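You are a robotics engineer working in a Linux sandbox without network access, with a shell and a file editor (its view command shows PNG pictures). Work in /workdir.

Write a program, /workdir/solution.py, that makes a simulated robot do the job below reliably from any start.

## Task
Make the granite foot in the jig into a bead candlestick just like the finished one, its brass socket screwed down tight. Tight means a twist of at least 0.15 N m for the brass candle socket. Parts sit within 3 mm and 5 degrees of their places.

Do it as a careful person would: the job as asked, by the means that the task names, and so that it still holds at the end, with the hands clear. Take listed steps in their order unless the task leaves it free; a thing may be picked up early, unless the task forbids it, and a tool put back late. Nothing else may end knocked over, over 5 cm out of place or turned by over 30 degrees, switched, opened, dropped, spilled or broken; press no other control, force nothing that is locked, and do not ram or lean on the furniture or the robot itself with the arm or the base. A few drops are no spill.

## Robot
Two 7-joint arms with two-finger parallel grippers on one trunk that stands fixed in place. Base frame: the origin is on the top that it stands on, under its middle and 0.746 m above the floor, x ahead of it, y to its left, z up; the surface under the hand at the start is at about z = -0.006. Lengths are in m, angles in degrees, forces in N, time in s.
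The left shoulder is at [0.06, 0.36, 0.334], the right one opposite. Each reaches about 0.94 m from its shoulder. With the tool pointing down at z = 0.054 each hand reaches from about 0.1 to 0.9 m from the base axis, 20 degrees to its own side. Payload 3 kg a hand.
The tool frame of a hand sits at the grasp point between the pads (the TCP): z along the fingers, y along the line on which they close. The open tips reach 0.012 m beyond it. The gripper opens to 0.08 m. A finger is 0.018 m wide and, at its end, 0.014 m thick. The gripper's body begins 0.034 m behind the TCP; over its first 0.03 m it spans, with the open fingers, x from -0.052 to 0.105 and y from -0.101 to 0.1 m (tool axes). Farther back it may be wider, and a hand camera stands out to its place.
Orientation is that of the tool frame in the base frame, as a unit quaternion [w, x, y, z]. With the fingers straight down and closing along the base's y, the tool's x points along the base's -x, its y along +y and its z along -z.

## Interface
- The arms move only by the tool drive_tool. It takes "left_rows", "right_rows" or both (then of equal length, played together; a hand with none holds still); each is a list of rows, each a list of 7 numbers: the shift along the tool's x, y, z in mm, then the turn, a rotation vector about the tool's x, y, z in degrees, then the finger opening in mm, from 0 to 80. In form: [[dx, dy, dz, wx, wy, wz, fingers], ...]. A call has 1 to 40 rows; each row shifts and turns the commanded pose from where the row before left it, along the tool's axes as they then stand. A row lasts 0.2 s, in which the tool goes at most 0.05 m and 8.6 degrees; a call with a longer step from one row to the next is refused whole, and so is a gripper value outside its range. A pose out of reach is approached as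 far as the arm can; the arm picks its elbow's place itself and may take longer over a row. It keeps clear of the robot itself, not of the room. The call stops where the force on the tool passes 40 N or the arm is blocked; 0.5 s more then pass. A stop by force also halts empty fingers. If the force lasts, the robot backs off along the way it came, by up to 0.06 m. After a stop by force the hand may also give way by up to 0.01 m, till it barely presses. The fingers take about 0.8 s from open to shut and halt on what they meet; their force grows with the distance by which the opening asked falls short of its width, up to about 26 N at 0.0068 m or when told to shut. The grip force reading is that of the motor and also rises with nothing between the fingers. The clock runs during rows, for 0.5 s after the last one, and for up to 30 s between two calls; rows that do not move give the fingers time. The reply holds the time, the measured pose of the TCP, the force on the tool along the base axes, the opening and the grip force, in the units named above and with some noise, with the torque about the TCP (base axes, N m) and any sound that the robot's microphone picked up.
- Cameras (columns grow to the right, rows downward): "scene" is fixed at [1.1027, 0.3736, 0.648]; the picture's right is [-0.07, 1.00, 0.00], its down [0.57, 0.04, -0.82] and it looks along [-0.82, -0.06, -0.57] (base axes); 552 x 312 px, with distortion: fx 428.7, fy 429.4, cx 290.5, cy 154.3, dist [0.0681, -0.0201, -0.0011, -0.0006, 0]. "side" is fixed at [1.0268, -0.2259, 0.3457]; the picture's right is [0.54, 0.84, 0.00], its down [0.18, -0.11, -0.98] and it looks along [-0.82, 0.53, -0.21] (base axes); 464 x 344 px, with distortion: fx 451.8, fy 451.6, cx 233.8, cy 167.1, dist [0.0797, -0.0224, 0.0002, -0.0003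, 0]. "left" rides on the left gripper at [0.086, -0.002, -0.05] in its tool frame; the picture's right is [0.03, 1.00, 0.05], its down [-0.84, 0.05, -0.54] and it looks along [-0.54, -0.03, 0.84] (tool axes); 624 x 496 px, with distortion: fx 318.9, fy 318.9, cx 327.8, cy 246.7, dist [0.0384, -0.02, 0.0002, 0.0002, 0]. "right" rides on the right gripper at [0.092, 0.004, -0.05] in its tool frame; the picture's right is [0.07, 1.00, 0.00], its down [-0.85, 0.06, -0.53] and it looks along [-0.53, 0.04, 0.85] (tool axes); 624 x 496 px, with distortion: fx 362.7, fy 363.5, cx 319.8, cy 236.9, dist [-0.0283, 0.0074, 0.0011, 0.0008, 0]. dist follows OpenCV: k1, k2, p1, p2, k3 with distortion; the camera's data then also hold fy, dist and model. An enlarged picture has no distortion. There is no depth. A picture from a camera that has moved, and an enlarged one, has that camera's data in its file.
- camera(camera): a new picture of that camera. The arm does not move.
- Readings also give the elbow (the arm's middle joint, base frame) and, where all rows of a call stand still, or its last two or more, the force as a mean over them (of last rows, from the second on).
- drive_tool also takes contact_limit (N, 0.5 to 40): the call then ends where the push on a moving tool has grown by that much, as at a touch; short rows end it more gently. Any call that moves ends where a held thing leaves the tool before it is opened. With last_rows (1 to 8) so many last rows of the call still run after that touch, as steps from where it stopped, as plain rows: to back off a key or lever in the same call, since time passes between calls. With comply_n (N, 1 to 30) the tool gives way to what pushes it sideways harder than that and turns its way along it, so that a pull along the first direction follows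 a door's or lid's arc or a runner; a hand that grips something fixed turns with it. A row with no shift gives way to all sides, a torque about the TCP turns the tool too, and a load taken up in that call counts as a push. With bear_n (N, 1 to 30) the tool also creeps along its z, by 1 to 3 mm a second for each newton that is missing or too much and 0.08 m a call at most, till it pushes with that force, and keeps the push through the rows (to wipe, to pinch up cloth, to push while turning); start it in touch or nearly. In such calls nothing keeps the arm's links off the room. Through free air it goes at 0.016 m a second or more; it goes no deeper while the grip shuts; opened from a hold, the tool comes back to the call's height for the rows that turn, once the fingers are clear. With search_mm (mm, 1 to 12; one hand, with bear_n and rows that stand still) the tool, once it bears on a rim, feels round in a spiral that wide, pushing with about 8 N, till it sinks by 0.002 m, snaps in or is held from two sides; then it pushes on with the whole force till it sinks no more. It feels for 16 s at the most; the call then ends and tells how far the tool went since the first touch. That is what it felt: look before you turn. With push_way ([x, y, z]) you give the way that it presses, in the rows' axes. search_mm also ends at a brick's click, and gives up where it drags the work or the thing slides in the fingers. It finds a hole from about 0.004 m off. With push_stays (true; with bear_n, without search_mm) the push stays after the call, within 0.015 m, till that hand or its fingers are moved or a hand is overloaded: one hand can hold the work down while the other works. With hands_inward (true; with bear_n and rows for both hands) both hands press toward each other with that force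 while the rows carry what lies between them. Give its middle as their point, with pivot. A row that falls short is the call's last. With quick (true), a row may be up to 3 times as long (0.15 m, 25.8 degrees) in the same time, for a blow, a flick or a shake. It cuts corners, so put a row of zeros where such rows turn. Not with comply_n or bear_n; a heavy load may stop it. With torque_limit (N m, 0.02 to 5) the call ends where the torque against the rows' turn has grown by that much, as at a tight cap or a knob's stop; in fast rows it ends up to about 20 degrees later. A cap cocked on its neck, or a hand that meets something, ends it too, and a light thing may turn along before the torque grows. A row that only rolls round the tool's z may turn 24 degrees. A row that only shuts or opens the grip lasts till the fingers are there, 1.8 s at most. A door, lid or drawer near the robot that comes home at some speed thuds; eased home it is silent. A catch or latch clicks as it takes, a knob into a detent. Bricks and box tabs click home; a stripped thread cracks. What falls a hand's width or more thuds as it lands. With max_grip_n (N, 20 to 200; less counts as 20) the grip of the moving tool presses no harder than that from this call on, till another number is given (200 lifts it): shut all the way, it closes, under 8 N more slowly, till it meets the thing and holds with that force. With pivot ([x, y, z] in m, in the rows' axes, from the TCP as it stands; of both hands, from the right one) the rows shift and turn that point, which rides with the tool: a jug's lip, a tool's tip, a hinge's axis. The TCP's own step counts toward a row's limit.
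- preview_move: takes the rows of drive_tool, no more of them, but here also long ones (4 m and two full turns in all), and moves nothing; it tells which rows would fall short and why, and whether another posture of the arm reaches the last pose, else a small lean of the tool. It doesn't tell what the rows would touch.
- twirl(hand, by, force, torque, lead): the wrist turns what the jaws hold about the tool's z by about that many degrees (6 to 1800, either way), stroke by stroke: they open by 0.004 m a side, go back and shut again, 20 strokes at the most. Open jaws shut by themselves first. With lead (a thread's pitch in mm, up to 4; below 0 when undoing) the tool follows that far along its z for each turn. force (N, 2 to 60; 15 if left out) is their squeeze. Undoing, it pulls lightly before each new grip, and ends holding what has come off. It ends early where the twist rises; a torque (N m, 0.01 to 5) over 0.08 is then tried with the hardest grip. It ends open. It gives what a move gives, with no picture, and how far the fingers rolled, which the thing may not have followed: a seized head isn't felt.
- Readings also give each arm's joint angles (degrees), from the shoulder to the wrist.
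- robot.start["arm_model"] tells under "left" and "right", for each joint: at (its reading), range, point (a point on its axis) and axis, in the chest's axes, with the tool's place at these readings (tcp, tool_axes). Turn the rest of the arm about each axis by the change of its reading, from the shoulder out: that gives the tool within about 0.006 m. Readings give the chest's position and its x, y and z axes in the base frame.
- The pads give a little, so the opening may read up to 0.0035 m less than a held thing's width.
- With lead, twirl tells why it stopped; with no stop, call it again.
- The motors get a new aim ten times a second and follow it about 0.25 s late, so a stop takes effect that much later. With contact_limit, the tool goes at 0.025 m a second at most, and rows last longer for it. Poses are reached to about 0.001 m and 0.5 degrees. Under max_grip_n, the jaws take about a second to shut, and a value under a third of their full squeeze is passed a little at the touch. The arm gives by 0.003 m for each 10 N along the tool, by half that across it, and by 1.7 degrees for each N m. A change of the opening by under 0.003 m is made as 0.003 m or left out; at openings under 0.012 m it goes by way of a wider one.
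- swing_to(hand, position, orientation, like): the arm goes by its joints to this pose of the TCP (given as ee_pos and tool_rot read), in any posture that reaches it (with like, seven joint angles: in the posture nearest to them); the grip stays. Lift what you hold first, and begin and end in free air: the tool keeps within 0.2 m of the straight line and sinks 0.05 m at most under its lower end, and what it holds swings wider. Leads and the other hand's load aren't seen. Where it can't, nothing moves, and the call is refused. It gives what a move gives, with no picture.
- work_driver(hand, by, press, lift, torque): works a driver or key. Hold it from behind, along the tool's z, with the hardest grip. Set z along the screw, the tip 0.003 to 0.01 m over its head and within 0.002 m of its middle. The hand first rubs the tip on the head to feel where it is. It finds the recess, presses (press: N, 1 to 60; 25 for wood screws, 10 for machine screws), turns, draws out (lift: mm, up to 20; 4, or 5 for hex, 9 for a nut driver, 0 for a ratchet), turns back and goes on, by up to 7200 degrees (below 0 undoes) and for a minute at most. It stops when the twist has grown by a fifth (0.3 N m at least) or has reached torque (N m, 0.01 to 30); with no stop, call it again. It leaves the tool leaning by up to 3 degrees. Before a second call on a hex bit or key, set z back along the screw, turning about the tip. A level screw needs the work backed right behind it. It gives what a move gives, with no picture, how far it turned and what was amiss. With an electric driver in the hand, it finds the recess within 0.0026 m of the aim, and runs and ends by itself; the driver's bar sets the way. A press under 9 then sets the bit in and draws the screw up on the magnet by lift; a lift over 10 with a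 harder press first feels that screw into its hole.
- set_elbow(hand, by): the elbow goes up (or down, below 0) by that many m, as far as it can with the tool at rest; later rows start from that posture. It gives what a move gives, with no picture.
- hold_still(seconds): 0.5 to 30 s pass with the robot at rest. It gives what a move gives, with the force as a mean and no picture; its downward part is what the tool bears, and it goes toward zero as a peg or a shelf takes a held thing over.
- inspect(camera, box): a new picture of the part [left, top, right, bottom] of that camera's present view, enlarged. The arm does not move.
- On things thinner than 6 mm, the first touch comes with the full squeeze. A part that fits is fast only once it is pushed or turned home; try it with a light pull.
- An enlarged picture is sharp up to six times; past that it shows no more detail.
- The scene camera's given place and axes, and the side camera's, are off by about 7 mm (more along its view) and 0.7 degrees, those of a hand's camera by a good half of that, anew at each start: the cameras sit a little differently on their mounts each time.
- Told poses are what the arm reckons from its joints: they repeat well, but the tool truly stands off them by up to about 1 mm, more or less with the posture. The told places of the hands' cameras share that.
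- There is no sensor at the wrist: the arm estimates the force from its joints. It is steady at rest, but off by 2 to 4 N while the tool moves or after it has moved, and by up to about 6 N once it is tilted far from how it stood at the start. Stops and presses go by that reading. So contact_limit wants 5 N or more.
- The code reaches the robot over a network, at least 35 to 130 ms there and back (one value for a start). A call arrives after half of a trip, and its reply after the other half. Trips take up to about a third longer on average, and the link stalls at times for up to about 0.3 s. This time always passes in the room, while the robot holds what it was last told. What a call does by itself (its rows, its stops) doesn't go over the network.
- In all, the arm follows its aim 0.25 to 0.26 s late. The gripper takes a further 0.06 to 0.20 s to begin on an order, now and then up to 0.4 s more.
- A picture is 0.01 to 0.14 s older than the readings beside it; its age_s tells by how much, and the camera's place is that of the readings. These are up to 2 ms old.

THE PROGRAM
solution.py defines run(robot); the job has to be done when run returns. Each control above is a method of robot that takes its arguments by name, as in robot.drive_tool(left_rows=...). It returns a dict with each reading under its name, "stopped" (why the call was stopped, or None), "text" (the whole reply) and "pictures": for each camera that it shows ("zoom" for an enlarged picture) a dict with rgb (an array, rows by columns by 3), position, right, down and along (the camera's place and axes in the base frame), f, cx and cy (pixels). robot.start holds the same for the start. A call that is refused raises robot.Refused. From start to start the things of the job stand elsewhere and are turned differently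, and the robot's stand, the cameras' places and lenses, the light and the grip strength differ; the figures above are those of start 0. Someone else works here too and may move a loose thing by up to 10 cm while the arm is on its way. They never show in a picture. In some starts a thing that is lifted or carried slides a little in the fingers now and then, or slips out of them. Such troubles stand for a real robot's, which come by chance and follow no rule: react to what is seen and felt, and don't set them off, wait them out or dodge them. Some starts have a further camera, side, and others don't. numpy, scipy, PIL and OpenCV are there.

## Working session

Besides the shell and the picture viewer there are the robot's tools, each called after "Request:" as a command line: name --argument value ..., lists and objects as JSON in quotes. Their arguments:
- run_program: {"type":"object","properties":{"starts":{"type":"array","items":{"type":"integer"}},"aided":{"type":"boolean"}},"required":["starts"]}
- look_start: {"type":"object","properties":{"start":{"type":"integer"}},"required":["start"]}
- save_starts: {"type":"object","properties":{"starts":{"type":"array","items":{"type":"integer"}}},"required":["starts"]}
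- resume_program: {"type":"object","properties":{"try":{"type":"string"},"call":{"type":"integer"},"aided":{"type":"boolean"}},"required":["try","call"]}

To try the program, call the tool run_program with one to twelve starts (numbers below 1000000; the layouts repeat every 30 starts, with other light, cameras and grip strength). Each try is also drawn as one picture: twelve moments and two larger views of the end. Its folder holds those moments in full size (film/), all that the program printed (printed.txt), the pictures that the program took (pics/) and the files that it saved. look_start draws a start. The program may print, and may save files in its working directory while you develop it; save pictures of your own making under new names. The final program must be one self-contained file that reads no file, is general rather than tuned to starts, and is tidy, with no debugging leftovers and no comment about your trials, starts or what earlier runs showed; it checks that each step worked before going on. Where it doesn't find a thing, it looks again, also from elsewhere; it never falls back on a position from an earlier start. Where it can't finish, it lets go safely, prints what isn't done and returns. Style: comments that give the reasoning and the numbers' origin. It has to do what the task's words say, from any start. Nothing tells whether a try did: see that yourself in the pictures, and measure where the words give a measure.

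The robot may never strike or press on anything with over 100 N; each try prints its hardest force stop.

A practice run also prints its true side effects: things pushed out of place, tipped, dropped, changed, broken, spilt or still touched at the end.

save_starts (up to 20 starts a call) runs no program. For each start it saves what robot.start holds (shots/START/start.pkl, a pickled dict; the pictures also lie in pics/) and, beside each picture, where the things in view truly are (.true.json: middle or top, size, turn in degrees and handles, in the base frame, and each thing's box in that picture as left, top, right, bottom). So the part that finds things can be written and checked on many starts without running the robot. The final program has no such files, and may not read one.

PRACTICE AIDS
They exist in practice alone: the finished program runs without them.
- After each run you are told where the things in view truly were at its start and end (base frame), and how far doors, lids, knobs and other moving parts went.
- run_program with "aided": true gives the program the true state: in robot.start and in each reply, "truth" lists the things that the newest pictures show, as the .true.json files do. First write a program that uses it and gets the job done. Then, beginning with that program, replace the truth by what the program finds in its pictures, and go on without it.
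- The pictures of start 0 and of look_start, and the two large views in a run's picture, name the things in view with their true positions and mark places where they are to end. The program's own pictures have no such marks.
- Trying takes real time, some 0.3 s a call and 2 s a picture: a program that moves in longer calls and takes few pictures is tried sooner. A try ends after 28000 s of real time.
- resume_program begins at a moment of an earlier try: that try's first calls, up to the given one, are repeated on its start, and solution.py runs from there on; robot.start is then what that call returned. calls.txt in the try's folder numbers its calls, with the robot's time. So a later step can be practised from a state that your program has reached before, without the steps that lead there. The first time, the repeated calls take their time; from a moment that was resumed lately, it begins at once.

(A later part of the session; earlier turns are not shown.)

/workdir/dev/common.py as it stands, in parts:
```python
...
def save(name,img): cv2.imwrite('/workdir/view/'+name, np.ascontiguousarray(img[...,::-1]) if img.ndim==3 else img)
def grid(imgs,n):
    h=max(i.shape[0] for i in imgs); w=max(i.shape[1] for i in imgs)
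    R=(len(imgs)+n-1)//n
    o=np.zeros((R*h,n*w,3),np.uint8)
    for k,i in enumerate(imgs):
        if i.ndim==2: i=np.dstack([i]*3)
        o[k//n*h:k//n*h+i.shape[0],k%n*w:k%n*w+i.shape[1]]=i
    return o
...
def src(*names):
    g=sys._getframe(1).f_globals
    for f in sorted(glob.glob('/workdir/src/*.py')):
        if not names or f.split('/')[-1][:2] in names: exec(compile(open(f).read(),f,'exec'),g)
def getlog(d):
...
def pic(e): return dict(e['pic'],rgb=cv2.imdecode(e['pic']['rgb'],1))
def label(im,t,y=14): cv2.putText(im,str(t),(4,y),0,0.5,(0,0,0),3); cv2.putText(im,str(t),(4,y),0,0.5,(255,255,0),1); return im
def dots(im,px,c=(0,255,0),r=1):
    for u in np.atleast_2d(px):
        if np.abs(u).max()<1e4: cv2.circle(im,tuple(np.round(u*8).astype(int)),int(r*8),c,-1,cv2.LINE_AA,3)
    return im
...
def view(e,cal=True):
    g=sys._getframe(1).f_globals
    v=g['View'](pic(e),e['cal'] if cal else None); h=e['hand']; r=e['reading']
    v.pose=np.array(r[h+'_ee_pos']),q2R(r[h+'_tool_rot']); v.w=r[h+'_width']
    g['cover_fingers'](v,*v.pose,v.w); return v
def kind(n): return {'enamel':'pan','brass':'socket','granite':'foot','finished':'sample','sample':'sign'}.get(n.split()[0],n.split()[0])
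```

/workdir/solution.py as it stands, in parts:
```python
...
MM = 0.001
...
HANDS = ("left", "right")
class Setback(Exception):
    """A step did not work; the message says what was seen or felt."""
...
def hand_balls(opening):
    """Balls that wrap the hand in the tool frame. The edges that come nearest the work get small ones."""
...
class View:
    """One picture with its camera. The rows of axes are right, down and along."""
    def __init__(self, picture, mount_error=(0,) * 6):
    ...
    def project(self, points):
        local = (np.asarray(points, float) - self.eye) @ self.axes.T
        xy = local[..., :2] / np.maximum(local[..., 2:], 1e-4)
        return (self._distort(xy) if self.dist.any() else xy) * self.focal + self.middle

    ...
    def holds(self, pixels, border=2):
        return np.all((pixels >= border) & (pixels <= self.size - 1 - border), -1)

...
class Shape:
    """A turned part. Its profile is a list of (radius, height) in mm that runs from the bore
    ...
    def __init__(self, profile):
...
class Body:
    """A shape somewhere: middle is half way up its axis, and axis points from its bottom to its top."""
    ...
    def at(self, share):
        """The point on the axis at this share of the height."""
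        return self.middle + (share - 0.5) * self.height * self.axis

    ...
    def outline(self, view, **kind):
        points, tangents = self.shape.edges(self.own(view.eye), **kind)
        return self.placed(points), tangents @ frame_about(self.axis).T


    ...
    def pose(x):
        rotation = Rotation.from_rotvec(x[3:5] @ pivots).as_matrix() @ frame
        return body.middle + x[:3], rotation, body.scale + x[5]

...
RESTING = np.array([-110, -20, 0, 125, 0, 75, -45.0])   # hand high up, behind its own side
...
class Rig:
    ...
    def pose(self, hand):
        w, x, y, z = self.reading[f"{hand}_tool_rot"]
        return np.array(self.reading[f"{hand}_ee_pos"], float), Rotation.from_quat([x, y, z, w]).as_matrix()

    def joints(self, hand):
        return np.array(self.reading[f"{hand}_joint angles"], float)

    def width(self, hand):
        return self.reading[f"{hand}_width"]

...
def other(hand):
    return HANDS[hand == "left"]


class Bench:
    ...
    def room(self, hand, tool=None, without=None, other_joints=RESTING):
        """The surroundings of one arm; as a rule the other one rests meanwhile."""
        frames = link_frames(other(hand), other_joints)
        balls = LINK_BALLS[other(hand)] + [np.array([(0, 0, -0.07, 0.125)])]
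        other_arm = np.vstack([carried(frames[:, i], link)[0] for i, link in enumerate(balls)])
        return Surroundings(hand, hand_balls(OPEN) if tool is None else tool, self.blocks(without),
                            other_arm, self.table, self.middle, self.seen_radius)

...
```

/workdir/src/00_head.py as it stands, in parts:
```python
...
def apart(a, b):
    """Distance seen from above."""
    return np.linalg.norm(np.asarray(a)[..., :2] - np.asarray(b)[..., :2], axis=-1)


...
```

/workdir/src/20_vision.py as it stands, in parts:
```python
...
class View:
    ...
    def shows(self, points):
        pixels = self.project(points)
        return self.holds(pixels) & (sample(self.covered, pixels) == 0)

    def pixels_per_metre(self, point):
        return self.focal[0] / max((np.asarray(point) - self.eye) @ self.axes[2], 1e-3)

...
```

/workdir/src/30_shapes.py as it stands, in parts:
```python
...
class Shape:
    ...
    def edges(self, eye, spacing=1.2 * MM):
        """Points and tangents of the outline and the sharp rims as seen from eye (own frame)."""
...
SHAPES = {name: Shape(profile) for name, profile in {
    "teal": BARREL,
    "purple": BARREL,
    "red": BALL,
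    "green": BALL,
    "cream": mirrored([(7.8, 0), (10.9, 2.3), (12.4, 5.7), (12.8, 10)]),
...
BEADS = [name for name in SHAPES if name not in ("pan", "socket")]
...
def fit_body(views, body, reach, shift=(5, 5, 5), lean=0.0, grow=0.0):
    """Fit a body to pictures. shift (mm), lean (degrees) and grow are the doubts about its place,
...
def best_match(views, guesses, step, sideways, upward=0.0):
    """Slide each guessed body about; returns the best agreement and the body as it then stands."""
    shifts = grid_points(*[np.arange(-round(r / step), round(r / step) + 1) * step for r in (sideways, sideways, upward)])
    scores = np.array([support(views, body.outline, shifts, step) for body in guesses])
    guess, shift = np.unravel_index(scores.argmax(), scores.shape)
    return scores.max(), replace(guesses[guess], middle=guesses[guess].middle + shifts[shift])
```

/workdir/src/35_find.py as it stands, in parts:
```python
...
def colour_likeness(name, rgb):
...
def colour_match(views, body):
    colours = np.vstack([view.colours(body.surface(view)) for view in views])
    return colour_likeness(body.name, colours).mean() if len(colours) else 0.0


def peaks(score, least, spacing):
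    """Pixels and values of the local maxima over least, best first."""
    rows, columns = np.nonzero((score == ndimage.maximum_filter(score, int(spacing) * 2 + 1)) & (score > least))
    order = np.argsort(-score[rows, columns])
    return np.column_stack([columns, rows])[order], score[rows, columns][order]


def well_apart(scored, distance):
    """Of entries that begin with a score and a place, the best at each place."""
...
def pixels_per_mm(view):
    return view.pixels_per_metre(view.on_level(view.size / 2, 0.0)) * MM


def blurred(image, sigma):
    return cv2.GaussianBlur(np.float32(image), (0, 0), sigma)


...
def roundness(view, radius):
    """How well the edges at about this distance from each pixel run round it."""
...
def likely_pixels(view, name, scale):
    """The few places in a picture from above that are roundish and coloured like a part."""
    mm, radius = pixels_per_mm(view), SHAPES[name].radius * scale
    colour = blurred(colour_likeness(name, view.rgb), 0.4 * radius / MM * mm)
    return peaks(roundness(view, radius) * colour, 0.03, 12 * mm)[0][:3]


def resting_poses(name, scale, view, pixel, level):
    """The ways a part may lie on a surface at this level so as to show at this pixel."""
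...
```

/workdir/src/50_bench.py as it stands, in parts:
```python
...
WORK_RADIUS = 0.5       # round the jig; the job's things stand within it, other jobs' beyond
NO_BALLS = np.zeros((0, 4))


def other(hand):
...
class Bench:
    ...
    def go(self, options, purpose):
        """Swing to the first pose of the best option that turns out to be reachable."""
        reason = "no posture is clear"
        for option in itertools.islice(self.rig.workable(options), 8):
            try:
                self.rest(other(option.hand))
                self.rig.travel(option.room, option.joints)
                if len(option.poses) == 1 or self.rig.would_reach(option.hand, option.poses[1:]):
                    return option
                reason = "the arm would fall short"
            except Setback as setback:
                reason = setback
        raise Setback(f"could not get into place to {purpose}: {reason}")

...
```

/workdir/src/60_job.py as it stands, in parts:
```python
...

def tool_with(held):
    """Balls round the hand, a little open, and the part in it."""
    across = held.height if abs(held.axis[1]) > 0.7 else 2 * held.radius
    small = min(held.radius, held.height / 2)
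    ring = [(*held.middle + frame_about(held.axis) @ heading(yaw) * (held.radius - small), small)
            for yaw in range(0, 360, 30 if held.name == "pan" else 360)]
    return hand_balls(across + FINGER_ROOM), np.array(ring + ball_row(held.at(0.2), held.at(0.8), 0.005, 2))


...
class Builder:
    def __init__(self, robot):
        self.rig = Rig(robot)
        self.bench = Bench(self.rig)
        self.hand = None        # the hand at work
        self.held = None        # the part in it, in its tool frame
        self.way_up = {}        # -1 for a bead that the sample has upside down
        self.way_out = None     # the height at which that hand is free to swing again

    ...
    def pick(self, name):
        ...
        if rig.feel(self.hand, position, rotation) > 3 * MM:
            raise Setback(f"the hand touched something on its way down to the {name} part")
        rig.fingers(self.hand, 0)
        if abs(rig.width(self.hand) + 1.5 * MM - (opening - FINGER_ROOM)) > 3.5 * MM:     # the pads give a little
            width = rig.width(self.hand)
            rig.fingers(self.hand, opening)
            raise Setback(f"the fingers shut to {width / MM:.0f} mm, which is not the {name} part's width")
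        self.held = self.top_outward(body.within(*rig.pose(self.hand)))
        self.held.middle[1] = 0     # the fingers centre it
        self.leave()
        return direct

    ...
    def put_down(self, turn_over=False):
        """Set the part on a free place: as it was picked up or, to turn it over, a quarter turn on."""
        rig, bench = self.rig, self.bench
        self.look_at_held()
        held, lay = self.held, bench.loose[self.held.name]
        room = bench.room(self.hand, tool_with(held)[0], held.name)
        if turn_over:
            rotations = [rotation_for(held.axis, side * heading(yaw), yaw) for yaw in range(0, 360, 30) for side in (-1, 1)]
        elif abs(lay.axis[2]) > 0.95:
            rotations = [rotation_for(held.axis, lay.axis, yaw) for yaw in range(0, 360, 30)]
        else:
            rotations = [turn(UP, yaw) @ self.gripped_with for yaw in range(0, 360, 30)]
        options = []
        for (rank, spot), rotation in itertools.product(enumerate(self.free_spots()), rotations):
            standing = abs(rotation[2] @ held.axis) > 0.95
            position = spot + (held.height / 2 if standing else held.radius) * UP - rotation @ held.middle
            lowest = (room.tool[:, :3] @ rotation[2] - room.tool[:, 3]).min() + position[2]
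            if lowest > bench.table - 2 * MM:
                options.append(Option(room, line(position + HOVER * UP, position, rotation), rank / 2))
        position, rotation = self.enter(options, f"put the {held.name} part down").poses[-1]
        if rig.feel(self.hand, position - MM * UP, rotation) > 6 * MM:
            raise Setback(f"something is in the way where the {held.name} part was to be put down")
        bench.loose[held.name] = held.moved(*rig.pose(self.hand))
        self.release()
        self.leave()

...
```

```bash
cd /workdir && cat dev/common.py dev/debug.py dev/show.py dev/collect2.py
```

```text
import pickle, json, glob, numpy as np, cv2
def load(s): return pickle.load(open(f'/workdir/shots/{s}/start.pkl','rb'))
def truth(s):
    T={}
    for f in glob.glob(f'/workdir/shots/{s}/pics/*.true.json'):
        for t in json.load(open(f))['things']:
            d=T.setdefault(t['name'],dict(t,boxes={}))
            d['boxes'][f.split('_')[-1].split('.')[0]]=t.get('box')
    return T
def save(name,img): cv2.imwrite('/workdir/view/'+name, np.ascontiguousarray(img[...,::-1]) if img.ndim==3 else img)
def grid(imgs,n):
    h=max(i.shape[0] for i in imgs); w=max(i.shape[1] for i in imgs)
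    R=(len(imgs)+n-1)//n
    o=np.zeros((R*h,n*w,3),np.uint8)
    for k,i in enumerate(imgs):
        if i.ndim==2: i=np.dstack([i]*3)
        o[k//n*h:k//n*h+i.shape[0],k%n*w:k%n*w+i.shape[1]]=i
    return o
import sys
def src(*names):
    g=sys._getframe(1).f_globals
    for f in sorted(glob.glob('/workdir/src/*.py')):
        if not names or f.split('/')[-1][:2] in names: exec(compile(open(f).read(),f,'exec'),g)
def getlog(d):
    d=sorted(glob.glob(f'/workdir/runs/{d}'))[-1]
    D=pickle.load(open(d+'/log.pkl','rb'))
    errs={}
    for e in D['log']:
        if e['err'] is not None: errs[e['hand']]=e['err']
    for e in D['log']:
        e['cal']=errs.get(e['hand'])
    return D
def pic(e): return dict(e['pic'],rgb=cv2.imdecode(e['pic']['rgb'],1))
def label(im,t,y=14): cv2.putText(im,str(t),(4,y),0,0.5,(0,0,0),3); cv2.putText(im,str(t),(4,y),0,0.5,(255,255,0),1); return im
def dots(im,px,c=(0,255,0),r=1):
    for u in np.atleast_2d(px):
        if np.abs(u).max()<1e4: cv2.circle(im,tuple(np.round(u*8).astype(int)),int(r*8),c,-1,cv2.LINE_AA,3)
    return im
def q2R(q):
    from scipy.spatial.transform import Rotation
    return Rotation.from_quat([q[1],q[2],q[3],q[0]]).as_matrix()
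def view(e,cal=True):
    g=sys._getframe(1).f_globals
    v=g['View'](pic(e),e['cal'] if cal else None); h=e['hand']; r=e['reading']
    v.pose=np.array(r[h+'_ee_pos']),q2R(r[h+'_tool_rot']); v.w=r[h+'_width']
    g['cover_fingers'](v,*v.pose,v.w); return v
def kind(n): return {'enamel':'pan','brass':'socket','granite':'foot','finished':'sample','sample':'sign'}.get(n.split()[0],n.split()[0])

# ---- dev only
import pickle, time, traceback, functools, sys
LOG=[]; TR={}; TAG=['init']; DBG={}
def spy(robot):
    def keep(hand,rep):
        p=dict(list(rep['pictures'].values())[0]); p['rgb']=cv2.imencode('.png',p['rgb'],[cv2.IMWRITE_PNG_COMPRESSION,1])[1]
        rig=DBG.get('rig'); rd=rig.reading if rig else robot.start
        f=sys._getframe(2); names=[]
        while f:
            if f.f_code.co_name not in ('enlarged','close_up','<listcomp>','wrapped','run','<module>','_run') and f.f_code.co_filename.endswith('solution.py'): names.append(f.f_code.co_name)
            f=f.f_back
        LOG.append(dict(tag=TAG[0]+' '+'<'.join(names[:2]),pic=p,hand=hand,err=rig.mount_error[hand].copy() if rig else None,t=rd['t'],
            truth={t['name']:t for t in rd.get('truth') or []},reading={k:v for k,v in rd.items() if k.startswith(HANDS)}))
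        return rep
    for t in robot.start.get('truth') or []: TR[t['name']]=t
    class R:
        def __getattr__(s,k): return getattr(robot,k)
        def camera(s,camera): return keep(camera,robot.camera(camera=camera))
        def inspect(s,camera,box): return keep(camera,robot.inspect(camera=camera,box=box))
    return R()
def after(owner,name,fn):
    old=getattr(owner,name) if isinstance(owner,type) else owner[name]
    @functools.wraps(old)
    def wrapped(*a,**k):
        r=old(*a,**k); fn(r,*a,**k); return r
    setattr(owner,name,wrapped) if isinstance(owner,type) else owner.__setitem__(name,wrapped)
def now(): return '%d/%d'%(DBG['rig'].reading['t'],len(LOG))
after(Rig,'__init__',lambda r,s,*a:DBG.update(rig=s))
after(Bench,'__init__',lambda r,s,*a:DBG.update(bench=s))
after(Rig,'calibrate',lambda r,s,h,*a:print(now(),'cal',h,(s.mount_error[h]*1000).round(1)))
def _sb(s,m): Exception.__init__(s,m); print(now(),'!',str(m)[:150])
Setback.__init__=_sb
def dump(): pickle.dump(dict(log=LOG,truth=TR),open('log.pkl','wb'))
from common import *
L=getlog(sys.argv[1])['log']
if len(sys.argv)==2:
    print(' '.join(f"{i}:{e['tag']}" for i,e in enumerate(L) if i==0 or e['tag']!=L[i-1]['tag']),len(L)); sys.exit()
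sel=eval(sys.argv[2]); n=int(sys.argv[3]); sc=float(sys.argv[4])
save('log.png',grid([label(cv2.resize(pic(L[i])['rgb'],None,fx=sc,fy=sc,interpolation=cv2.INTER_AREA),f"{i} {L[i]['tag']}") for i in sel if i<len(L)],n))
def run(robot):
    t0=time.time()
    try:
        rig=Rig(spy(robot)); b=Bench(rig)
        b.find_candlesticks(b.check_cameras())
        for body,n in ((b.post,'granite foot'),(b.sample,'finished candlestick')):
            t=TR.get(n); print(now(),n,body.at(1).round(4),round(body.scale,3),t and ((body.at(1)-np.r_[t['centre'][:2],t['foot_top_z'][1]])*1000).round(1))
        b.middle=b.post.middle; TAG[0]='over'
        h,p,y=b.look_down(b.middle,0.5); rig.quarters(h)
        b.look_down(p,0.5,[h],range(y+120,y+241,30)); rig.quarters(h)
        b.seen_radius=0.55; Bench.blocks=lambda s,w=None:[Block(b.post.middle,0.18,0.02),Block(b.middle,0.045,0.6),Block(b.sample.middle,0.21,0.04)]
        TAG[0]='post'; b.look_aslant(b.post.middle,0.22,0.075)
        TAG[0]='sample'; b.look_aslant(at_height(b.sample.middle,0.09),0.22,0.085)
        if CLOSE:
          for n,t in TR.items():
            if n.split()[0] in BEADS+['enamel','brass']:
                TAG[0]=n.split()[0]; P=np.array(t['centre']); r=0.035 if 'pan' in n else 0.026
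                with contextlib.suppress(Setback):
                    rig.close_up(b.look_down(P,0.2)[0],P,r); b.look_aslant(P,0.2,r)
    except Exception: traceback.print_exc()
    dump(); print('real',round(time.time()-t0))
CLOSE=True
```

View /workdir/start0/pics/000_scene.png

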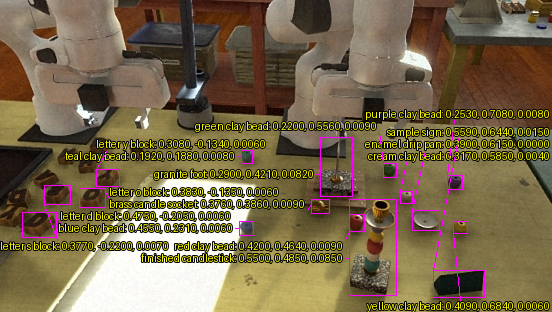

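```bash
cd /workdir && cat > dev/ed.py <<'EOF'
def sub(f,*pairs):
    import glob
    p=glob.glob(f'/workdir/src/{f}*.py')[0]; s=open(p).read()
    for a,b in zip(pairs[::2],pairs[1::2]):
        assert s.count(a)>=1,('missing',a)
        s=s.replace(a,b)
    open(p,'w').write(s)
def fn(f,name,new):
    """replace a whole def (method or function) by new text"""
    import glob,ast
    p=glob.glob(f'/workdir/src/{f}*.py')[0]; s=open(p).read()
    n=[n for n in ast.walk(ast.parse(s)) if isinstance(n,ast.FunctionDef) and n.name==name]
    assert len(n)==1,(name,len(n)); n=n[0]
    L=s.split('\n'); a=min([n.lineno]+[d.lineno for d in n.decorator_list])-1; b=n.end_lineno
    new=new.strip('\n')
    if not new:
        while b<len(L) and not L[b].strip(): b+=1
    L[a:b]=new.split('\n') if new else []
    open(p,'w').write('\n'.join(L))
EOF
cd dev && python - <<'EOF'
from ed import *
fn('60','tool_with','''
def tool_with(held):
    """Balls round the hand as it lets go of this part."""
    return hand_balls((held.height if abs(held.axis[1]) > 0.7 else 2 * held.radius) + FINGER_ROOM)
''')
sub('60','tool_with(held)[0]','tool_with(held)',
"        self.held.middle[1] = 0     # the fingers centre it\n","        self.held.middle[1] = 0     # the fingers centre it\n        self.gripped_with = rotation\n",
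"        self.way_up = {}  ","        self.gripped_with = None    # the tool's rotation when it was picked up\n        self.way_up = {}  ")
fn('50','rest','''
    def travel(self, hand, joints):
        tool = np.vstack([hand_balls(self.rig.width(hand)), ANY_PART if self.rig.holds(hand) else NO_BALLS])
        self.rig.travel(self.room(hand, tool, other_joints=self.rig.joints(other(hand))), joints)

    def rest(self, hand):
        if np.abs(self.rig.joints(hand) - RESTING).max() > 15:
            self.travel(hand, RESTING)
''')
sub('50','self.rig.travel(option.room, option.joints)','self.travel(option.hand, option.joints)',
'NO_BALLS = np.zeros((0, 4))\n','NO_BALLS = np.zeros((0, 4))\nANY_PART = np.array([(0, 0, 0.0045, 0.031)])    # a ball round whichever part is between the pads\n')
EOF
cat > /workdir/build.sh <<'EOF'
#!/bin/bash
cd /workdir
if [ -z "$1" ]; then cat src/*.py > solution.py; else cat src/*.py dev/debug.py dev/$1.py > solution.py; fi
python -c "import solution" && (python -m pyflakes solution.py 2>/dev/null | head -20; wc -l solution.py)
EOF
chmod +x /workdir/build.sh; /workdir/build.sh; for r in 30 39 50; do python show.py 014_start$r; done
```

```text
1795 solution.py
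0:init __init__ 2:init quarters<check_cameras 10:init calibrate<check_cameras 16:init quarters<check_cameras 24:init calibrate<check_cameras 30:init look_aslant<examine 34:over quarters 42:post look_aslant 43
0:init __init__ 2:init quarters<check_cameras 10:init calibrate<check_cameras 16:init quarters<check_cameras 24:init calibrate<check_cameras 30:init look_aslant<examine 34:over quarters 42:post look_aslant 44:sample look_aslant 45
0:init __init__ 2:init quarters<check_cameras 10:init calibrate<check_cameras 16:init quarters<check_cameras 24:init calibrate<check_cameras 30:init look_aslant<examine 34:over quarters 42:post look_aslant 44:sample look_aslant 46:teal  47:teal look_aslant 49:cream  50:cream look_aslant 52:red  53:red look_aslant 55:yellow  56:yellow look_aslant 58:blue  59:blue look_aslant 61:enamel  62:enamel look_aslant 64:brass  65:brass look_aslant 67:purple  68:purple look_aslant 70:green  71:green look_aslant 73
```

```bash
cd /workdir && cat > dev/debug.py <<'EOF'

# ---- dev only
import pickle, time, traceback, functools, sys
LOG=[]; TR={}; DBG={}; TRACE=[]; FITS=[]; NOWTR={}
np.set_printoptions(suppress=True,linewidth=200)
def _kind(n): return {'enamel':'pan','brass':'socket','granite':'foot','finished':'sample','sample':'sign'}.get(n.split()[0],n.split()[0]) if any(w in n for w in ('clay bead','drip pan','candle','granite foot','sample sign')) else n
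def callers(n=2,skip=2):
    f=sys._getframe(skip); names=[]
    while f:
        if f.f_code.co_name not in ('enlarged','close_up','<listcomp>','<genexpr>','wrapped','run','<module>','_run','<lambda>','inspect','keep') and f.f_code.co_filename.endswith('solution.py'): names.append(f.f_code.co_name)
        f=f.f_back
    return '<'.join(names[:n])
def _truth(rep):
    for t in rep.get('truth') or []: NOWTR[_kind(t['name'])]=t; TR.setdefault(t['name'],t)
def spy(robot):
    def keep(hand,rep):
        _truth(rep)
        p=dict(list(rep['pictures'].values())[0]); p['rgb']=cv2.imencode('.png',p['rgb'],[cv2.IMWRITE_PNG_COMPRESSION,1])[1] if not JPG else cv2.imencode('.jpg',p['rgb'],[cv2.IMWRITE_JPEG_QUALITY,95,cv2.IMWRITE_JPEG_SAMPLING_FACTOR,cv2.IMWRITE_JPEG_SAMPLING_FACTOR_444])[1]
        rig=DBG.get('rig'); rd=rig.reading if rig else robot.start
        LOG.append(dict(tag=callers(),pic=p,hand=hand,err=rig.mount_error[hand].copy() if rig else None,t=rd['t'],
            truth=dict(NOWTR),reading={k:v for k,v in rd.items() if k.startswith(HANDS)}))
        return rep
    _truth(robot.start)
    class R:
        def __getattr__(s,k): return getattr(robot,k)
        def camera(s,camera): return keep(camera,robot.camera(camera=camera))
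        def inspect(s,camera,box): return keep(camera,robot.inspect(camera=camera,box=box))
    return R()
JPG=True
def after(owner,name,fn):
    old=getattr(owner,name) if isinstance(owner,type) else owner[name]
    @functools.wraps(old)
    def wrapped(*a,**k):
        r=old(*a,**k); fn(r,*a,**k); return r
    setattr(owner,name,wrapped) if isinstance(owner,type) else owner.__setitem__(name,wrapped)
def now(): return '%d/%d'%(DBG['rig'].reading['t'] if 'rig' in DBG else 0,len(LOG))
def tr(*a): TRACE.append(now()+' '+' '.join(map(str,a)))
def mm(v): return (np.asarray(v)*1000).round(1)
def vs(b):
    t=NOWTR.get({'thread':'foot','post':'foot','collar':'foot','crown':'socket'}.get(b.name,b.name))
    if not t: return ''
    if b.name in ('thread','post','sample','crown'): return 'err %s'%mm(b.at(1)-np.r_[t['centre'][:2],t['foot_top_z'][1]])
    return 'err %s'%mm(b.middle-t['centre'])
def bs(b): return '%s at %s axis %s s %.3f %s'%(b.name,mm(b.middle),b.axis.round(2),b.scale,vs(b))
after(Rig,'__init__',lambda r,s,*a:DBG.update(rig=s))
after(Bench,'__init__',lambda r,s,*a:DBG.update(bench=s))
after(Builder,'__init__',lambda r,s,*a:DBG.update(builder=s))
after(Rig,'enlarged',lambda r,*a:setattr(r,'idx',len(LOG)-1))
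after(Rig,'calibrate',lambda r,s,h,*a:tr('cal',h,mm(s.mount_error[h])))
def _fit(r,views,*a,**k):
    b,f=r; FITS.append(([getattr(v,'idx',-1) for v in views],b.name,b.shape.profile,b.middle.copy(),b.axis.copy(),b.scale,f)); tr('fit',callers(2,3),FITS[-1][0],'found %.2f'%f,bs(b))
after(globals(),'fit_body',_fit)
def _call(r,s,control,**k):
    _truth(s.reading); DBG['n']=DBG.get('n',0)+1
    h=k.get('hand') or next((h for h in HANDS if h+'_rows' in k),'left')
    if r or s.reading.get('heard') or control=='twirl' or 'contact_limit' in k or 'max_grip_n' in k or 'bear_n' in k:
        tr(' ',control,callers(2,3),'at',mm(s.pose(h)[0]),'w %.1f'%(s.width(h)*1000),'g',s.reading[h+'_gripper_force'],'F',s.reading[h+'_wrist_force'],(r or '')[:70],s.reading.get('heard') or '',s.reading.get('fingers rolled') or '',s.reading.get('strokes') or '')
after(Rig,'call',_call)
def _go(o,s,opts,purpose):
    R=o.poses[-1][1]
    tr('went',purpose,o.hand,'cost %.1f'%o.cost,'tilt %.0f'%np.degrees(np.arctan2(R[2,0],-R[2,2])),o.detail if not isinstance(o.detail,Body) else '',o.joints.round())
after(Bench,'go',_go)
def _sb(s,m): Exception.__init__(s,m); tr('!!',callers(2,2),str(m)[:250])
Setback.__init__=_sb
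def dump():
    pickle.dump(dict(log=LOG,truth=TR,fits=FITS),open('log.pkl','wb')); open('trace.txt','w').write('\n'.join(TRACE)+'\n')
EOF
cat > dev/full.py <<'EOF'
after(Bench,'measure_foot',lambda r,s:tr('foot scale %.3f table %.4f yaw %d'%(s.scale,s.table,s.jig_yaw),NOWTR.get('foot')))
after(Bench,'read_sample',lambda r,s:tr('sample',[(b.name,b.axis[2]) for b in r]))
after(Bench,'scan',lambda r,s,*a:tr('scan',r[0]))
after(Bench,'note_clutter',lambda r,s,*a:tr('clutter',len(s.clutter)))
after(Builder,'add',lambda r,s,n:tr('== added',n))
after(globals(),'colour_match',lambda r,v,b:callers(1,3)=='scan' or tr('   colour',b.name,'%.2f'%r))
_run=run
def run(robot):
    t0=time.time()
    try: _run(spy(robot))
    except Exception: traceback.print_exc()
    dump(); print('real',round(time.time()-t0),'cpu',round(time.process_time()),now())
EOF
cat > dev/show.py <<'EOF'
from common import *
src()
D=getlog(sys.argv[1]); L=D['log']
if len(sys.argv)==2:
    print(' '.join(f"{i}:{e['tag']}" for i,e in enumerate(L) if i==0 or e['tag']!=L[i-1]['tag']),len(L)); sys.exit()
sel=eval(sys.argv[2]); n=int(sys.argv[3]); sc=float(sys.argv[4])
ims=[]
for i in sel:
    if i>=len(L): continue
    e=L[i]; v=View(pic(e),e['err'] if e['err'] is not None else (0,)*6); k=sc*624/v.size[0]
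    im=cv2.resize(v.rgb,None,fx=k,fy=k,interpolation=cv2.INTER_AREA)
    fits=[f for f in D.get('fits',[]) if i in f[0]]
    if fits and len(sys.argv)<6:
        _,name,prof,m,a,s,f=max(fits,key=lambda f:f[-1])
        dots(im,(v.project(Body(name,Shape(prof/MM),m,a,s).outline(v)[0])+.5)*k-.5,r=0.8)
    ims.append(label(im,f"{i} {e['tag']}"))
save('log.png',grid(ims,n))
EOF
./build.sh full
```

```text
1873 solution.py
```

```bash
cd /workdir/dev && cat > t.py <<'EOF'
from common import *
import time
src()
np.set_printoptions(suppress=True,linewidth=200)
for r,scale in (('014_start30',1.0),('014_start39',1.0),('014_start50',0.985)):
    D=getlog(r); L=D['log']; T={kind(n):t for n,t in D['truth'].items()}
    for e in L:
        for n,t in e['truth'].items(): T.setdefault(kind(n),t)
    k=[k for k in T if k in BEADS][0]
    table=T[k]['foot_top_z'][0]; scale=T['foot']['size'][2]/0.160 if 'foot' in T else scale
    print(r,table,scale,[k for k in T if k in SHAPES])
    views=[view(e) for e in L[34:38]]
    t0=time.time()
    for name in SHAPES:
        c=[]
        for v in views:
            for px in likely_pixels(v,name,scale):
                s,b=best_match([v],list(resting_poses(name,scale,v,px,table)),1.5*MM,0.009)
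                cm=colour_match([v],b)
                c.append((s*np.sqrt(cm),b.middle,b,s,cm))
        print(' ',name,' | '.join('%.2f %.2f ax%.1f d%.0f'%(s,cm,b.axis[2],1000*apart(b.middle,T[name]['centre']) if name in T else -1) for _,_,b,s,cm in well_apart(c,0.02)[:3]))
    print(time.time()-t0)
EOF
python t.py
```

```text
014_start30 -0.006 0.98125 ['teal', 'cream', 'red', 'yellow', 'blue', 'pan', 'socket', 'green', 'purple']
  teal 0.81 0.79 ax1.0 d2 | 0.41 0.43 ax0.0 d472
  purple 0.83 0.88 ax1.0 d2
  red 0.85 0.98 ax1.0 d1 | 0.47 0.57 ax0.0 d175
  green 0.84 0.99 ax1.0 d0 | 0.68 0.27 ax1.0 d370
  cream 0.66 1.00 ax1.0 d2 | 0.49 1.00 ax0.0 d339 | 0.42 0.89 ax0.0 d195
  yellow 0.81 0.96 ax1.0 d2 | 0.63 0.81 ax0.0 d307 | 0.44 0.91 ax0.7 d470
  blue 0.75 0.90 ax1.0 d2
  pan 0.89 1.00 ax1.0 d2 | 0.34 1.00 ax1.0 d416 | 0.26 0.97 ax-1.0 d321
  socket 0.59 0.89 ax1.0 d93 | 0.52 0.83 ax1.0 d284 | 0.45 0.82 ax-1.0 d9
5.459965229034424
014_start39 -0.007 0.9312499999999999 ['teal', 'cream', 'red', 'yellow', 'blue', 'pan', 'socket', 'green', 'purple']
  teal 0.66 0.90 ax1.0 d2 | 0.50 0.56 ax0.0 d426 | 0.33 0.20 ax0.0 d521
  purple 0.72 0.99 ax1.0 d2
  red 0.73 0.97 ax1.0 d3 | 0.54 0.72 ax0.0 d294 | 0.54 0.27 ax0.0 d418
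  green 0.78 0.97 ax1.0 d2 | 0.42 1.00 ax0.0 d510 | 0.43 0.85 ax0.0 d590
  cream 0.67 1.00 ax1.0 d2 | 0.42 1.00 ax0.0 d116 | 0.42 0.96 ax0.0 d145
  yellow 0.76 1.00 ax1.0 d2 | 0.64 0.74 ax0.7 d384 | 0.62 0.75 ax0.0 d202
  blue 0.79 0.90 ax1.0 d3
  pan 0.92 1.00 ax1.0 d2 | 0.44 0.51 ax1.0 d333 | 0.27 1.00 ax1.0 d195
  socket 0.65 0.96 ax1.0 d280 | 0.56 0.84 ax1.0 d206 | 0.44 1.00 ax0.0 d197
6.5536181926727295
014_start50 -0.008 0.9562499999999999 ['teal', 'cream', 'red', 'yellow', 'blue', 'pan', 'socket', 'purple', 'green']
  teal 0.80 0.74 ax1.0 d0 | 0.53 0.39 ax0.0 d252 | 0.52 0.12 ax0.0 d153
  purple 0.81 0.81 ax1.0 d2
  red 0.76 1.00 ax1.0 d2 | 0.56 0.40 ax0.0 d344 | 0.48 0.23 ax0.0 d288
  green 0.86 0.84 ax1.0 d0 | 0.53 0.45 ax0.0 d251 | 0.42 0.47 ax0.0 d311
  cream 0.66 0.99 ax1.0 d0 | 0.57 0.92 ax0.0 d423 | 0.38 1.00 ax0.0 d176
  yellow 0.70 0.93 ax1.0 d1 | 0.49 0.95 ax0.7 d507 | 0.54 0.60 ax0.0 d141
  blue 0.92 0.93 ax1.0 d2
  pan 0.96 1.00 ax1.0 d1 | 0.36 1.00 ax1.0 d230 | 0.38 0.72 ax1.0 d374
  socket 0.66 1.00 ax1.0 d222 | 0.52 0.97 ax1.0 d241 | 0.46 0.96 ax0.0 d553
6.197314500808716
```

```bash
cd /workdir/dev && cat > t2.py <<'EOF'
from common import *
src()
ims=[]
for r in ('014_start30','014_start39','014_start50','013_start34'):
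    D=getlog(r); L=D['log']; T={kind(n):t for n,t in D['truth'].items()}
    for e in L:
        for n,t in (e.get('truth') or {}).items(): T.setdefault(kind(n),t)
    k=0
    for e in L[::-1]:
        if k>=6 or 'socket' not in T: break
        try: v=view(e)
        except Exception: continue
        P=np.array(T['socket']['centre']); px=v.project(P); h=0.035*v.pixels_per_metre(P)
        if v.holds(px,h*0.6):
            ims.append(cv2.resize(cv2.getRectSubPix(v.rgb,(int(2*h),)*2,tuple(px)),(200,200),interpolation=cv2.INTER_CUBIC)); k+=1
save('log.png',grid(ims,6))
EOF
python t2.py; cp ../view/log.png ../view/a.png; python show.py 014_start39 "[34,36,35,37]" 2 1
```

```text
(no output)
```

View /workdir/view/a.png

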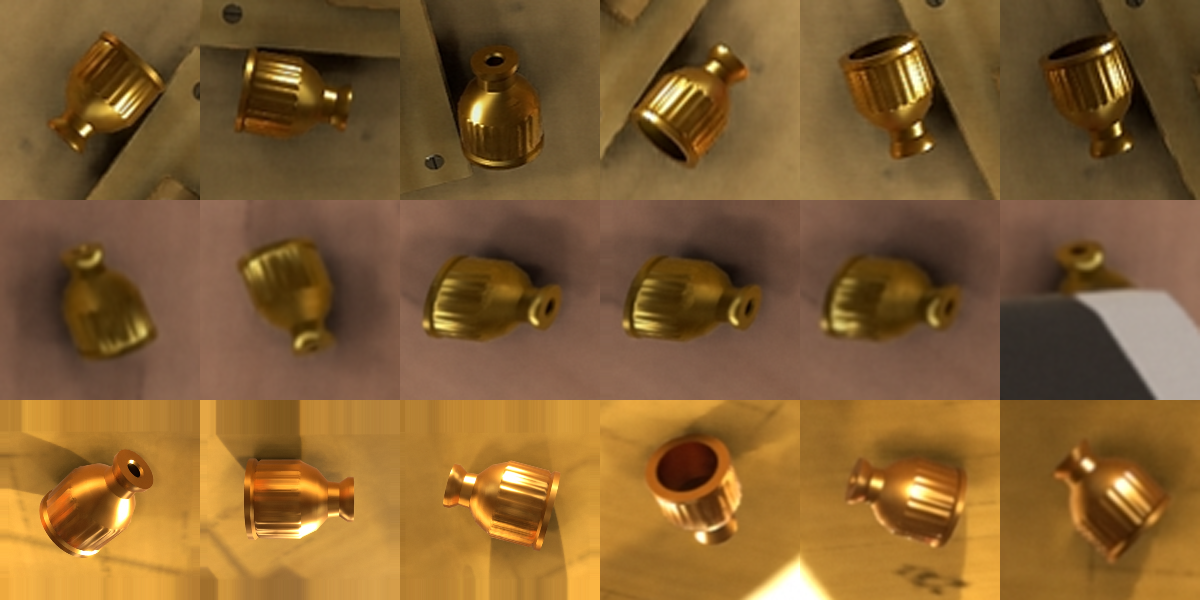

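View /workdir/view/log.png

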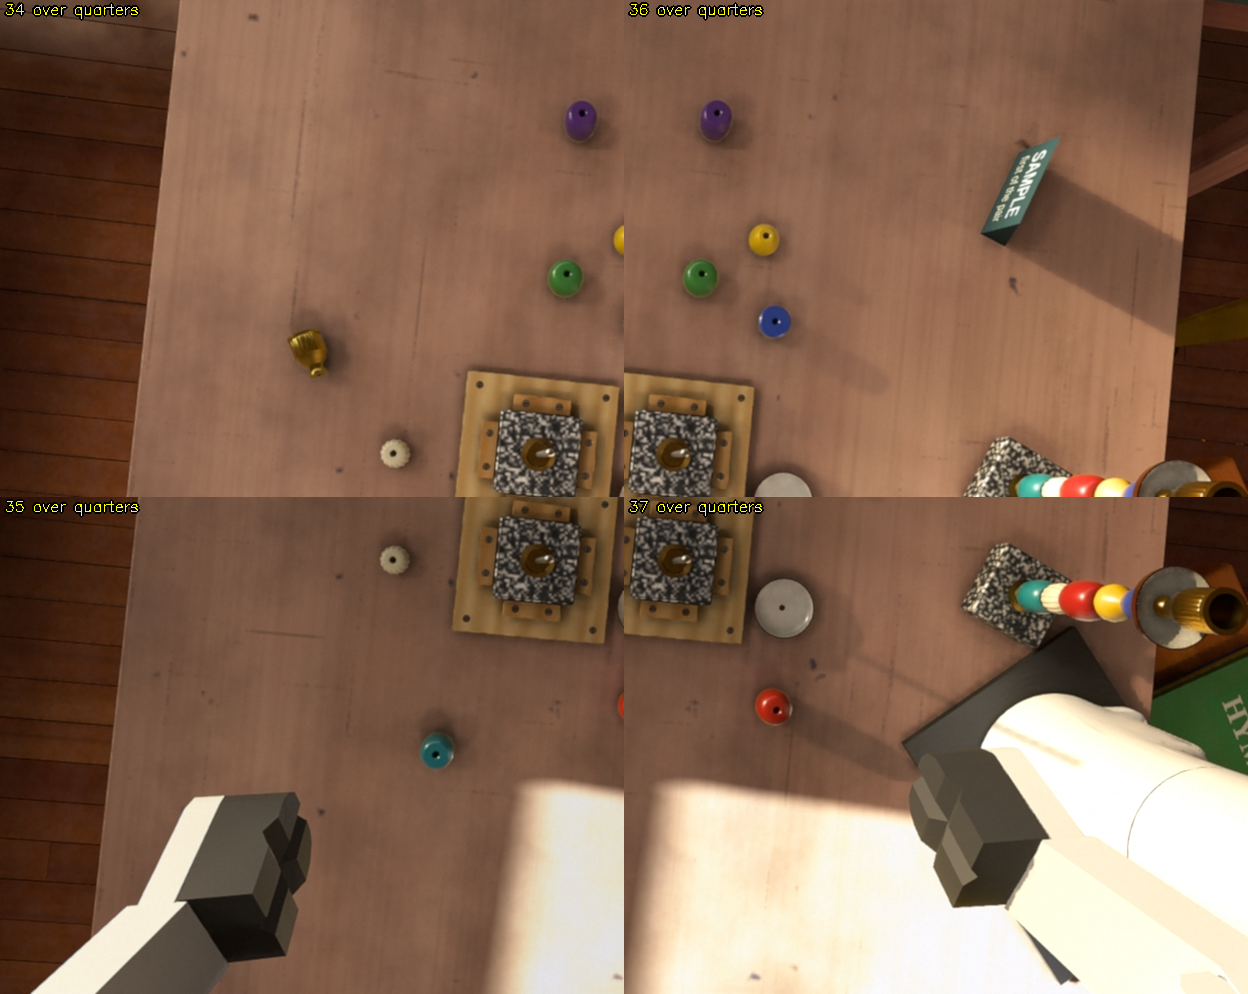

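```bash
cd /workdir/dev && cat > t.py <<'EOF'
from common import *
import time
src()
np.set_printoptions(suppress=True,linewidth=200)
for r,scale in (('014_start30',1.0),('014_start39',1.0),('014_start50',0.985)):
    D=getlog(r); L=D['log']; T={kind(n):t for n,t in D['truth'].items()}
    for e in L:
        for n,t in e['truth'].items(): T.setdefault(kind(n),t)
    table=T['teal']['foot_top_z'][0]; scale=T['foot']['size'][2]/0.1556
    print(r,T['foot'],T['socket'])
    P=np.array(T['socket']['centre'])
    for e in L[2:10]+L[16:24]+L[34:42]:
        v=view(e); px=v.project(P)
        if not v.holds(px,20) or not v.shows(P[None])[0]: continue
        mm=pixels_per_mm(v); rad=0.0145*scale
        col=blurred(colour_likeness('socket',v.rgb),0.4*rad/MM*mm)
        st=v.edges(1.0)[...,2]; w=st**2/(st**2+0.4**2)
        busy=blurred(w,6*mm)-blurred(w,18*mm)
        out=[]
        for sc in (roundness(v,rad)*col,busy*col):
            pk,val=peaks(sc,0.01,12*mm); d=np.linalg.norm(pk-px,axis=1)/mm; i=d.argmin()
            out.append('rank %d d %.0f v %.2f (%.2f)'%(i,d[i],val[i],val[0 if i else 1]))
        s,b=best_match([v],list(resting_poses('socket',scale,v,px,table)),1.5*MM,0.009)
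        print('  ',out,'%.2f %.2f'%(s,colour_match([v],b)),b.axis.round(1))
EOF
python t.py
```

```text
014_start30 {'name': 'granite foot', 'centre': [0.29, 0.421, 0.082], 'size': [0.072, 0.072, 0.157], 'yaw': -91.0, 'tilt': 0, 'foot_top_z': [0.003, 0.161]} {'name': 'brass candle socket', 'centre': [0.376, 0.386, 0.009], 'size': [0.029, 0.029, 0.037], 'yaw': 82.0, 'tilt': 90, 'foot_top_z': [-0.006, 0.023]}
   ['rank 0 d 7 v 0.40 (0.33)', 'rank 0 d 9 v 0.26 (0.24)'] 0.52 0.81 [-1.  0.  0.]
   ['rank 0 d 6 v 0.38 (0.26)', 'rank 0 d 8 v 0.29 (0.19)'] 0.53 0.85 [-1.  0.  0.]
   ['rank 1 d 9 v 0.37 (0.43)', 'rank 1 d 8 v 0.26 (0.30)'] 0.43 0.87 [-0.2 -1.   0. ]
   ['rank 0 d 8 v 0.41 (0.22)', 'rank 0 d 6 v 0.30 (0.24)'] 0.43 0.86 [-0.2 -1.   0. ]
   ['rank 0 d 8 v 0.39 (0.34)', 'rank 0 d 9 v 0.29 (0.26)'] 0.44 0.86 [-0.2 -1.   0. ]
   ['rank 2 d 8 v 0.40 (0.72)', 'rank 1 d 10 v 0.27 (0.37)'] 0.43 0.85 [-0.2 -1.   0. ]
   ['rank 0 d 8 v 0.34 (0.26)', 'rank 0 d 6 v 0.31 (0.23)'] 0.40 0.94 [0. 0. 1.]
   ['rank 1 d 7 v 0.39 (0.40)', 'rank 0 d 6 v 0.31 (0.20)'] 0.40 0.93 [-0.2 -1.   0. ]
014_start39 {'name': 'granite foot', 'centre': [0.407, -0.179, 0.076], 'size': [0.068, 0.068, 0.149], 'yaw': 141.0, 'tilt': 0, 'foot_top_z': [0.002, 0.15]} {'name': 'brass candle socket', 'centre': [0.581, -0.066, 0.007], 'size': [0.027, 0.027, 0.035], 'yaw': 169.0, 'tilt': 90, 'foot_top_z': [-0.007, 0.02]}
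   ['rank 0 d 5 v 0.45 (0.34)', 'rank 1 d 11 v 0.30 (0.33)'] 0.47 0.98 [0. 0. 1.]
   ['rank 0 d 4 v 0.44 (0.39)', 'rank 1 d 10 v 0.30 (0.32)'] 0.43 0.95 [ 0.9 -0.3  0. ]
   ['rank 0 d 6 v 0.44 (0.31)', 'rank 2 d 10 v 0.28 (0.32)'] 0.41 1.00 [0. 0. 1.]
   ['rank 0 d 6 v 0.49 (0.40)', 'rank 1 d 12 v 0.26 (0.28)'] 0.40 0.96 [ 0.9 -0.3  0. ]
014_start50 {'name': 'granite foot', 'centre': [0.281, -0.013, 0.077], 'size': [0.07, 0.07, 0.153], 'yaw': -92.0, 'tilt': 0, 'foot_top_z': [0.0, 0.153]} {'name': 'brass candle socket', 'centre': [0.478, -0.154, 0.006], 'size': [0.028, 0.028, 0.036], 'yaw': -135.0, 'tilt': 90, 'foot_top_z': [-0.008, 0.02]}
   ['rank 2 d 9 v 0.28 (0.63)', 'rank 0 d 10 v 0.35 (0.33)'] 0.29 0.83 [0. 0. 1.]
   ['rank 0 d 8 v 0.35 (0.29)', 'rank 0 d 10 v 0.36 (0.33)'] 0.36 0.88 [0. 0. 1.]
   ['rank 1 d 8 v 0.34 (0.74)', 'rank 1 d 11 v 0.37 (0.40)'] 0.33 0.92 [0. 0. 1.]
   ['rank 3 d 10 v 0.40 (0.74)', 'rank 1 d 8 v 0.35 (0.38)'] 0.31 0.93 [ 0.  0. -1.]
   ['rank 1 d 9 v 0.38 (0.49)', 'rank 0 d 9 v 0.35 (0.31)'] 0.36 0.90 [0. 0. 1.]
   ['rank 0 d 9 v 0.38 (0.27)', 'rank 0 d 8 v 0.35 (0.27)'] 0.32 0.91 [0.5 0.9 0. ]
```

```bash
cd /workdir/dev && cat > t.py <<'EOF'
from common import *
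import time
src()
np.set_printoptions(suppress=True,linewidth=200)
ims=[]
for r,idx in (('014_start50',[64,65,66]),('014_start39',[34]),('014_start30',[34,38])):
    D=getlog(r); L=D['log']; T={kind(n):t for n,t in D['truth'].items()}
    for e in L:
        for n,t in e['truth'].items(): T.setdefault(kind(n),t)
    table=T['teal']['foot_top_z'][0]; scale=T['foot']['size'][2]/0.1556
    P=np.array(T['socket']['centre'])
    for i in idx:
        v=view(L[i]); px=v.project(P)
        res=[best_match([v],[g],1.5*MM,0.009) for g in resting_poses('socket',scale,v,px,table)]
        print(np.round([s for s,b in res],2))
        fits=[fit_body([v],b,1.5*MM,(5,5,0),lean=8*(abs(b.axis[2])<0.95),grow=0.005) for s,b in res]
        print(np.round([best_match([v],[b],MM,0)[0] for b,f in fits],2)); print(np.round([f for b,f in fits],2))
        b=max(fits[1:-1],key=lambda f:f[1])[0]; print(b.axis.round(2),b.scale,scale)
        h=0.028*v.pixels_per_metre(P); k=400/int(2*h)
        im=cv2.resize(cv2.getRectSubPix(v.rgb,(int(2*h),)*2,tuple(px)),(400,400),interpolation=cv2.INTER_CUBIC)
        ims.append(dots(im,(v.project(b.outline(v)[0])-px)*k+199.5,r=1.2))
save('log.png',grid(ims,3))
EOF
python t.py
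```

```text
[0.31 0.19 0.2  0.18 0.23 0.25 0.13 0.18 0.25 0.18 0.18 0.18 0.14 0.11 0.15 0.19 0.2  0.25 0.2  0.26]
[0.25 0.23 0.2  0.46 0.26 0.22 0.15 0.13 0.23 0.18 0.22 0.14 0.12 0.1  0.1  0.2  0.21 0.22 0.16 0.26]
[0.12 0.06 0.08 0.45 0.13 0.09 0.05 0.07 0.12 0.09 0.08 0.05 0.08 0.05 0.09 0.06 0.12 0.11 0.09 0.09]
[ 0.7   0.71 -0.  ] 0.9743350166998458 0.9832904884318766
[0.21 0.11 0.16 0.27 0.21 0.17 0.14 0.12 0.15 0.13 0.11 0.12 0.12 0.08 0.11 0.16 0.19 0.23 0.18 0.2 ]
[0.25 0.1  0.15 0.36 0.19 0.16 0.16 0.13 0.17 0.12 0.15 0.12 0.16 0.04 0.13 0.17 0.24 0.17 0.18 0.18]
[0.11 0.07 0.05 0.46 0.13 0.06 0.07 0.09 0.09 0.08 0.07 0.07 0.1  0.05 0.1  0.1  0.09 0.1  0.06 0.08]
[ 0.7   0.71 -0.  ] 0.9733635283486811 0.9832904884318766
[0.18 0.18 0.14 0.31 0.23 0.21 0.17 0.2  0.16 0.13 0.14 0.09 0.09 0.08 0.2  0.19 0.21 0.17 0.18 0.16]
[0.19 0.1  0.16 0.54 0.27 0.23 0.17 0.18 0.19 0.07 0.1  0.1  0.08 0.12 0.22 0.19 0.15 0.17 0.13 0.13]
[0.08 0.09 0.06 0.51 0.12 0.12 0.08 0.11 0.07 0.05 0.07 0.04 0.1  0.09 0.09 0.08 0.08 0.07 0.06 0.07]
[0.7  0.71 0.  ] 0.9727645906543383 0.9832904884318766
[0.41 0.36 0.28 0.22 0.23 0.36 0.36 0.26 0.18 0.17 0.21 0.17 0.18 0.31 0.28 0.28 0.24 0.25 0.36 0.33]
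[0.4  0.5  0.27 0.22 0.38 0.39 0.32 0.33 0.23 0.2  0.22 0.18 0.23 0.28 0.28 0.3  0.22 0.25 0.51 0.33]
[0.23 0.41 0.15 0.16 0.22 0.25 0.2  0.17 0.14 0.19 0.17 0.13 0.15 0.23 0.18 0.15 0.12 0.2  0.42 0.24]
[ 0.98 -0.19  0.05] 0.9452090666434321 0.9575835475578407
[0. 0. 0. 0. 0. 0. 0. 0. 0. 0. 0. 0. 0. 0. 0. 0. 0. 0. 0. 0.]
[0. 0. 0. 0. 0. 0. 0. 0. 0. 0. 0. 0. 0. 0. 0. 0. 0. 0. 0. 0.]
[0. 0. 0. 0. 0. 0. 0. 0. 0. 0. 0. 0. 0. 0. 0. 0. 0. 0. 0. 0.]
[1. 0. 0.] 1.0089974293059127 1.0089974293059127
[0.34 0.31 0.25 0.19 0.18 0.18 0.02 0.18 0.24 0.24 0.38 0.21 0.18 0.28 0.4  0.17 0.13 0.21 0.25 0.32]
[0.35 0.34 0.19 0.26 0.16 0.07 0.01 0.21 0.24 0.52 0.51 0.19 0.14 0.16 0.41 0.1  0.11 0.24 0.25 0.28]
[0.2  0.23 0.15 0.14 0.12 0.12 0.06 0.17 0.18 0.32 0.44 0.13 0.11 0.19 0.34 0.13 0.11 0.11 0.16 0.26]
[-0.99  0.05 -0.09] 1.0058923716755228 1.0089974293059127
```

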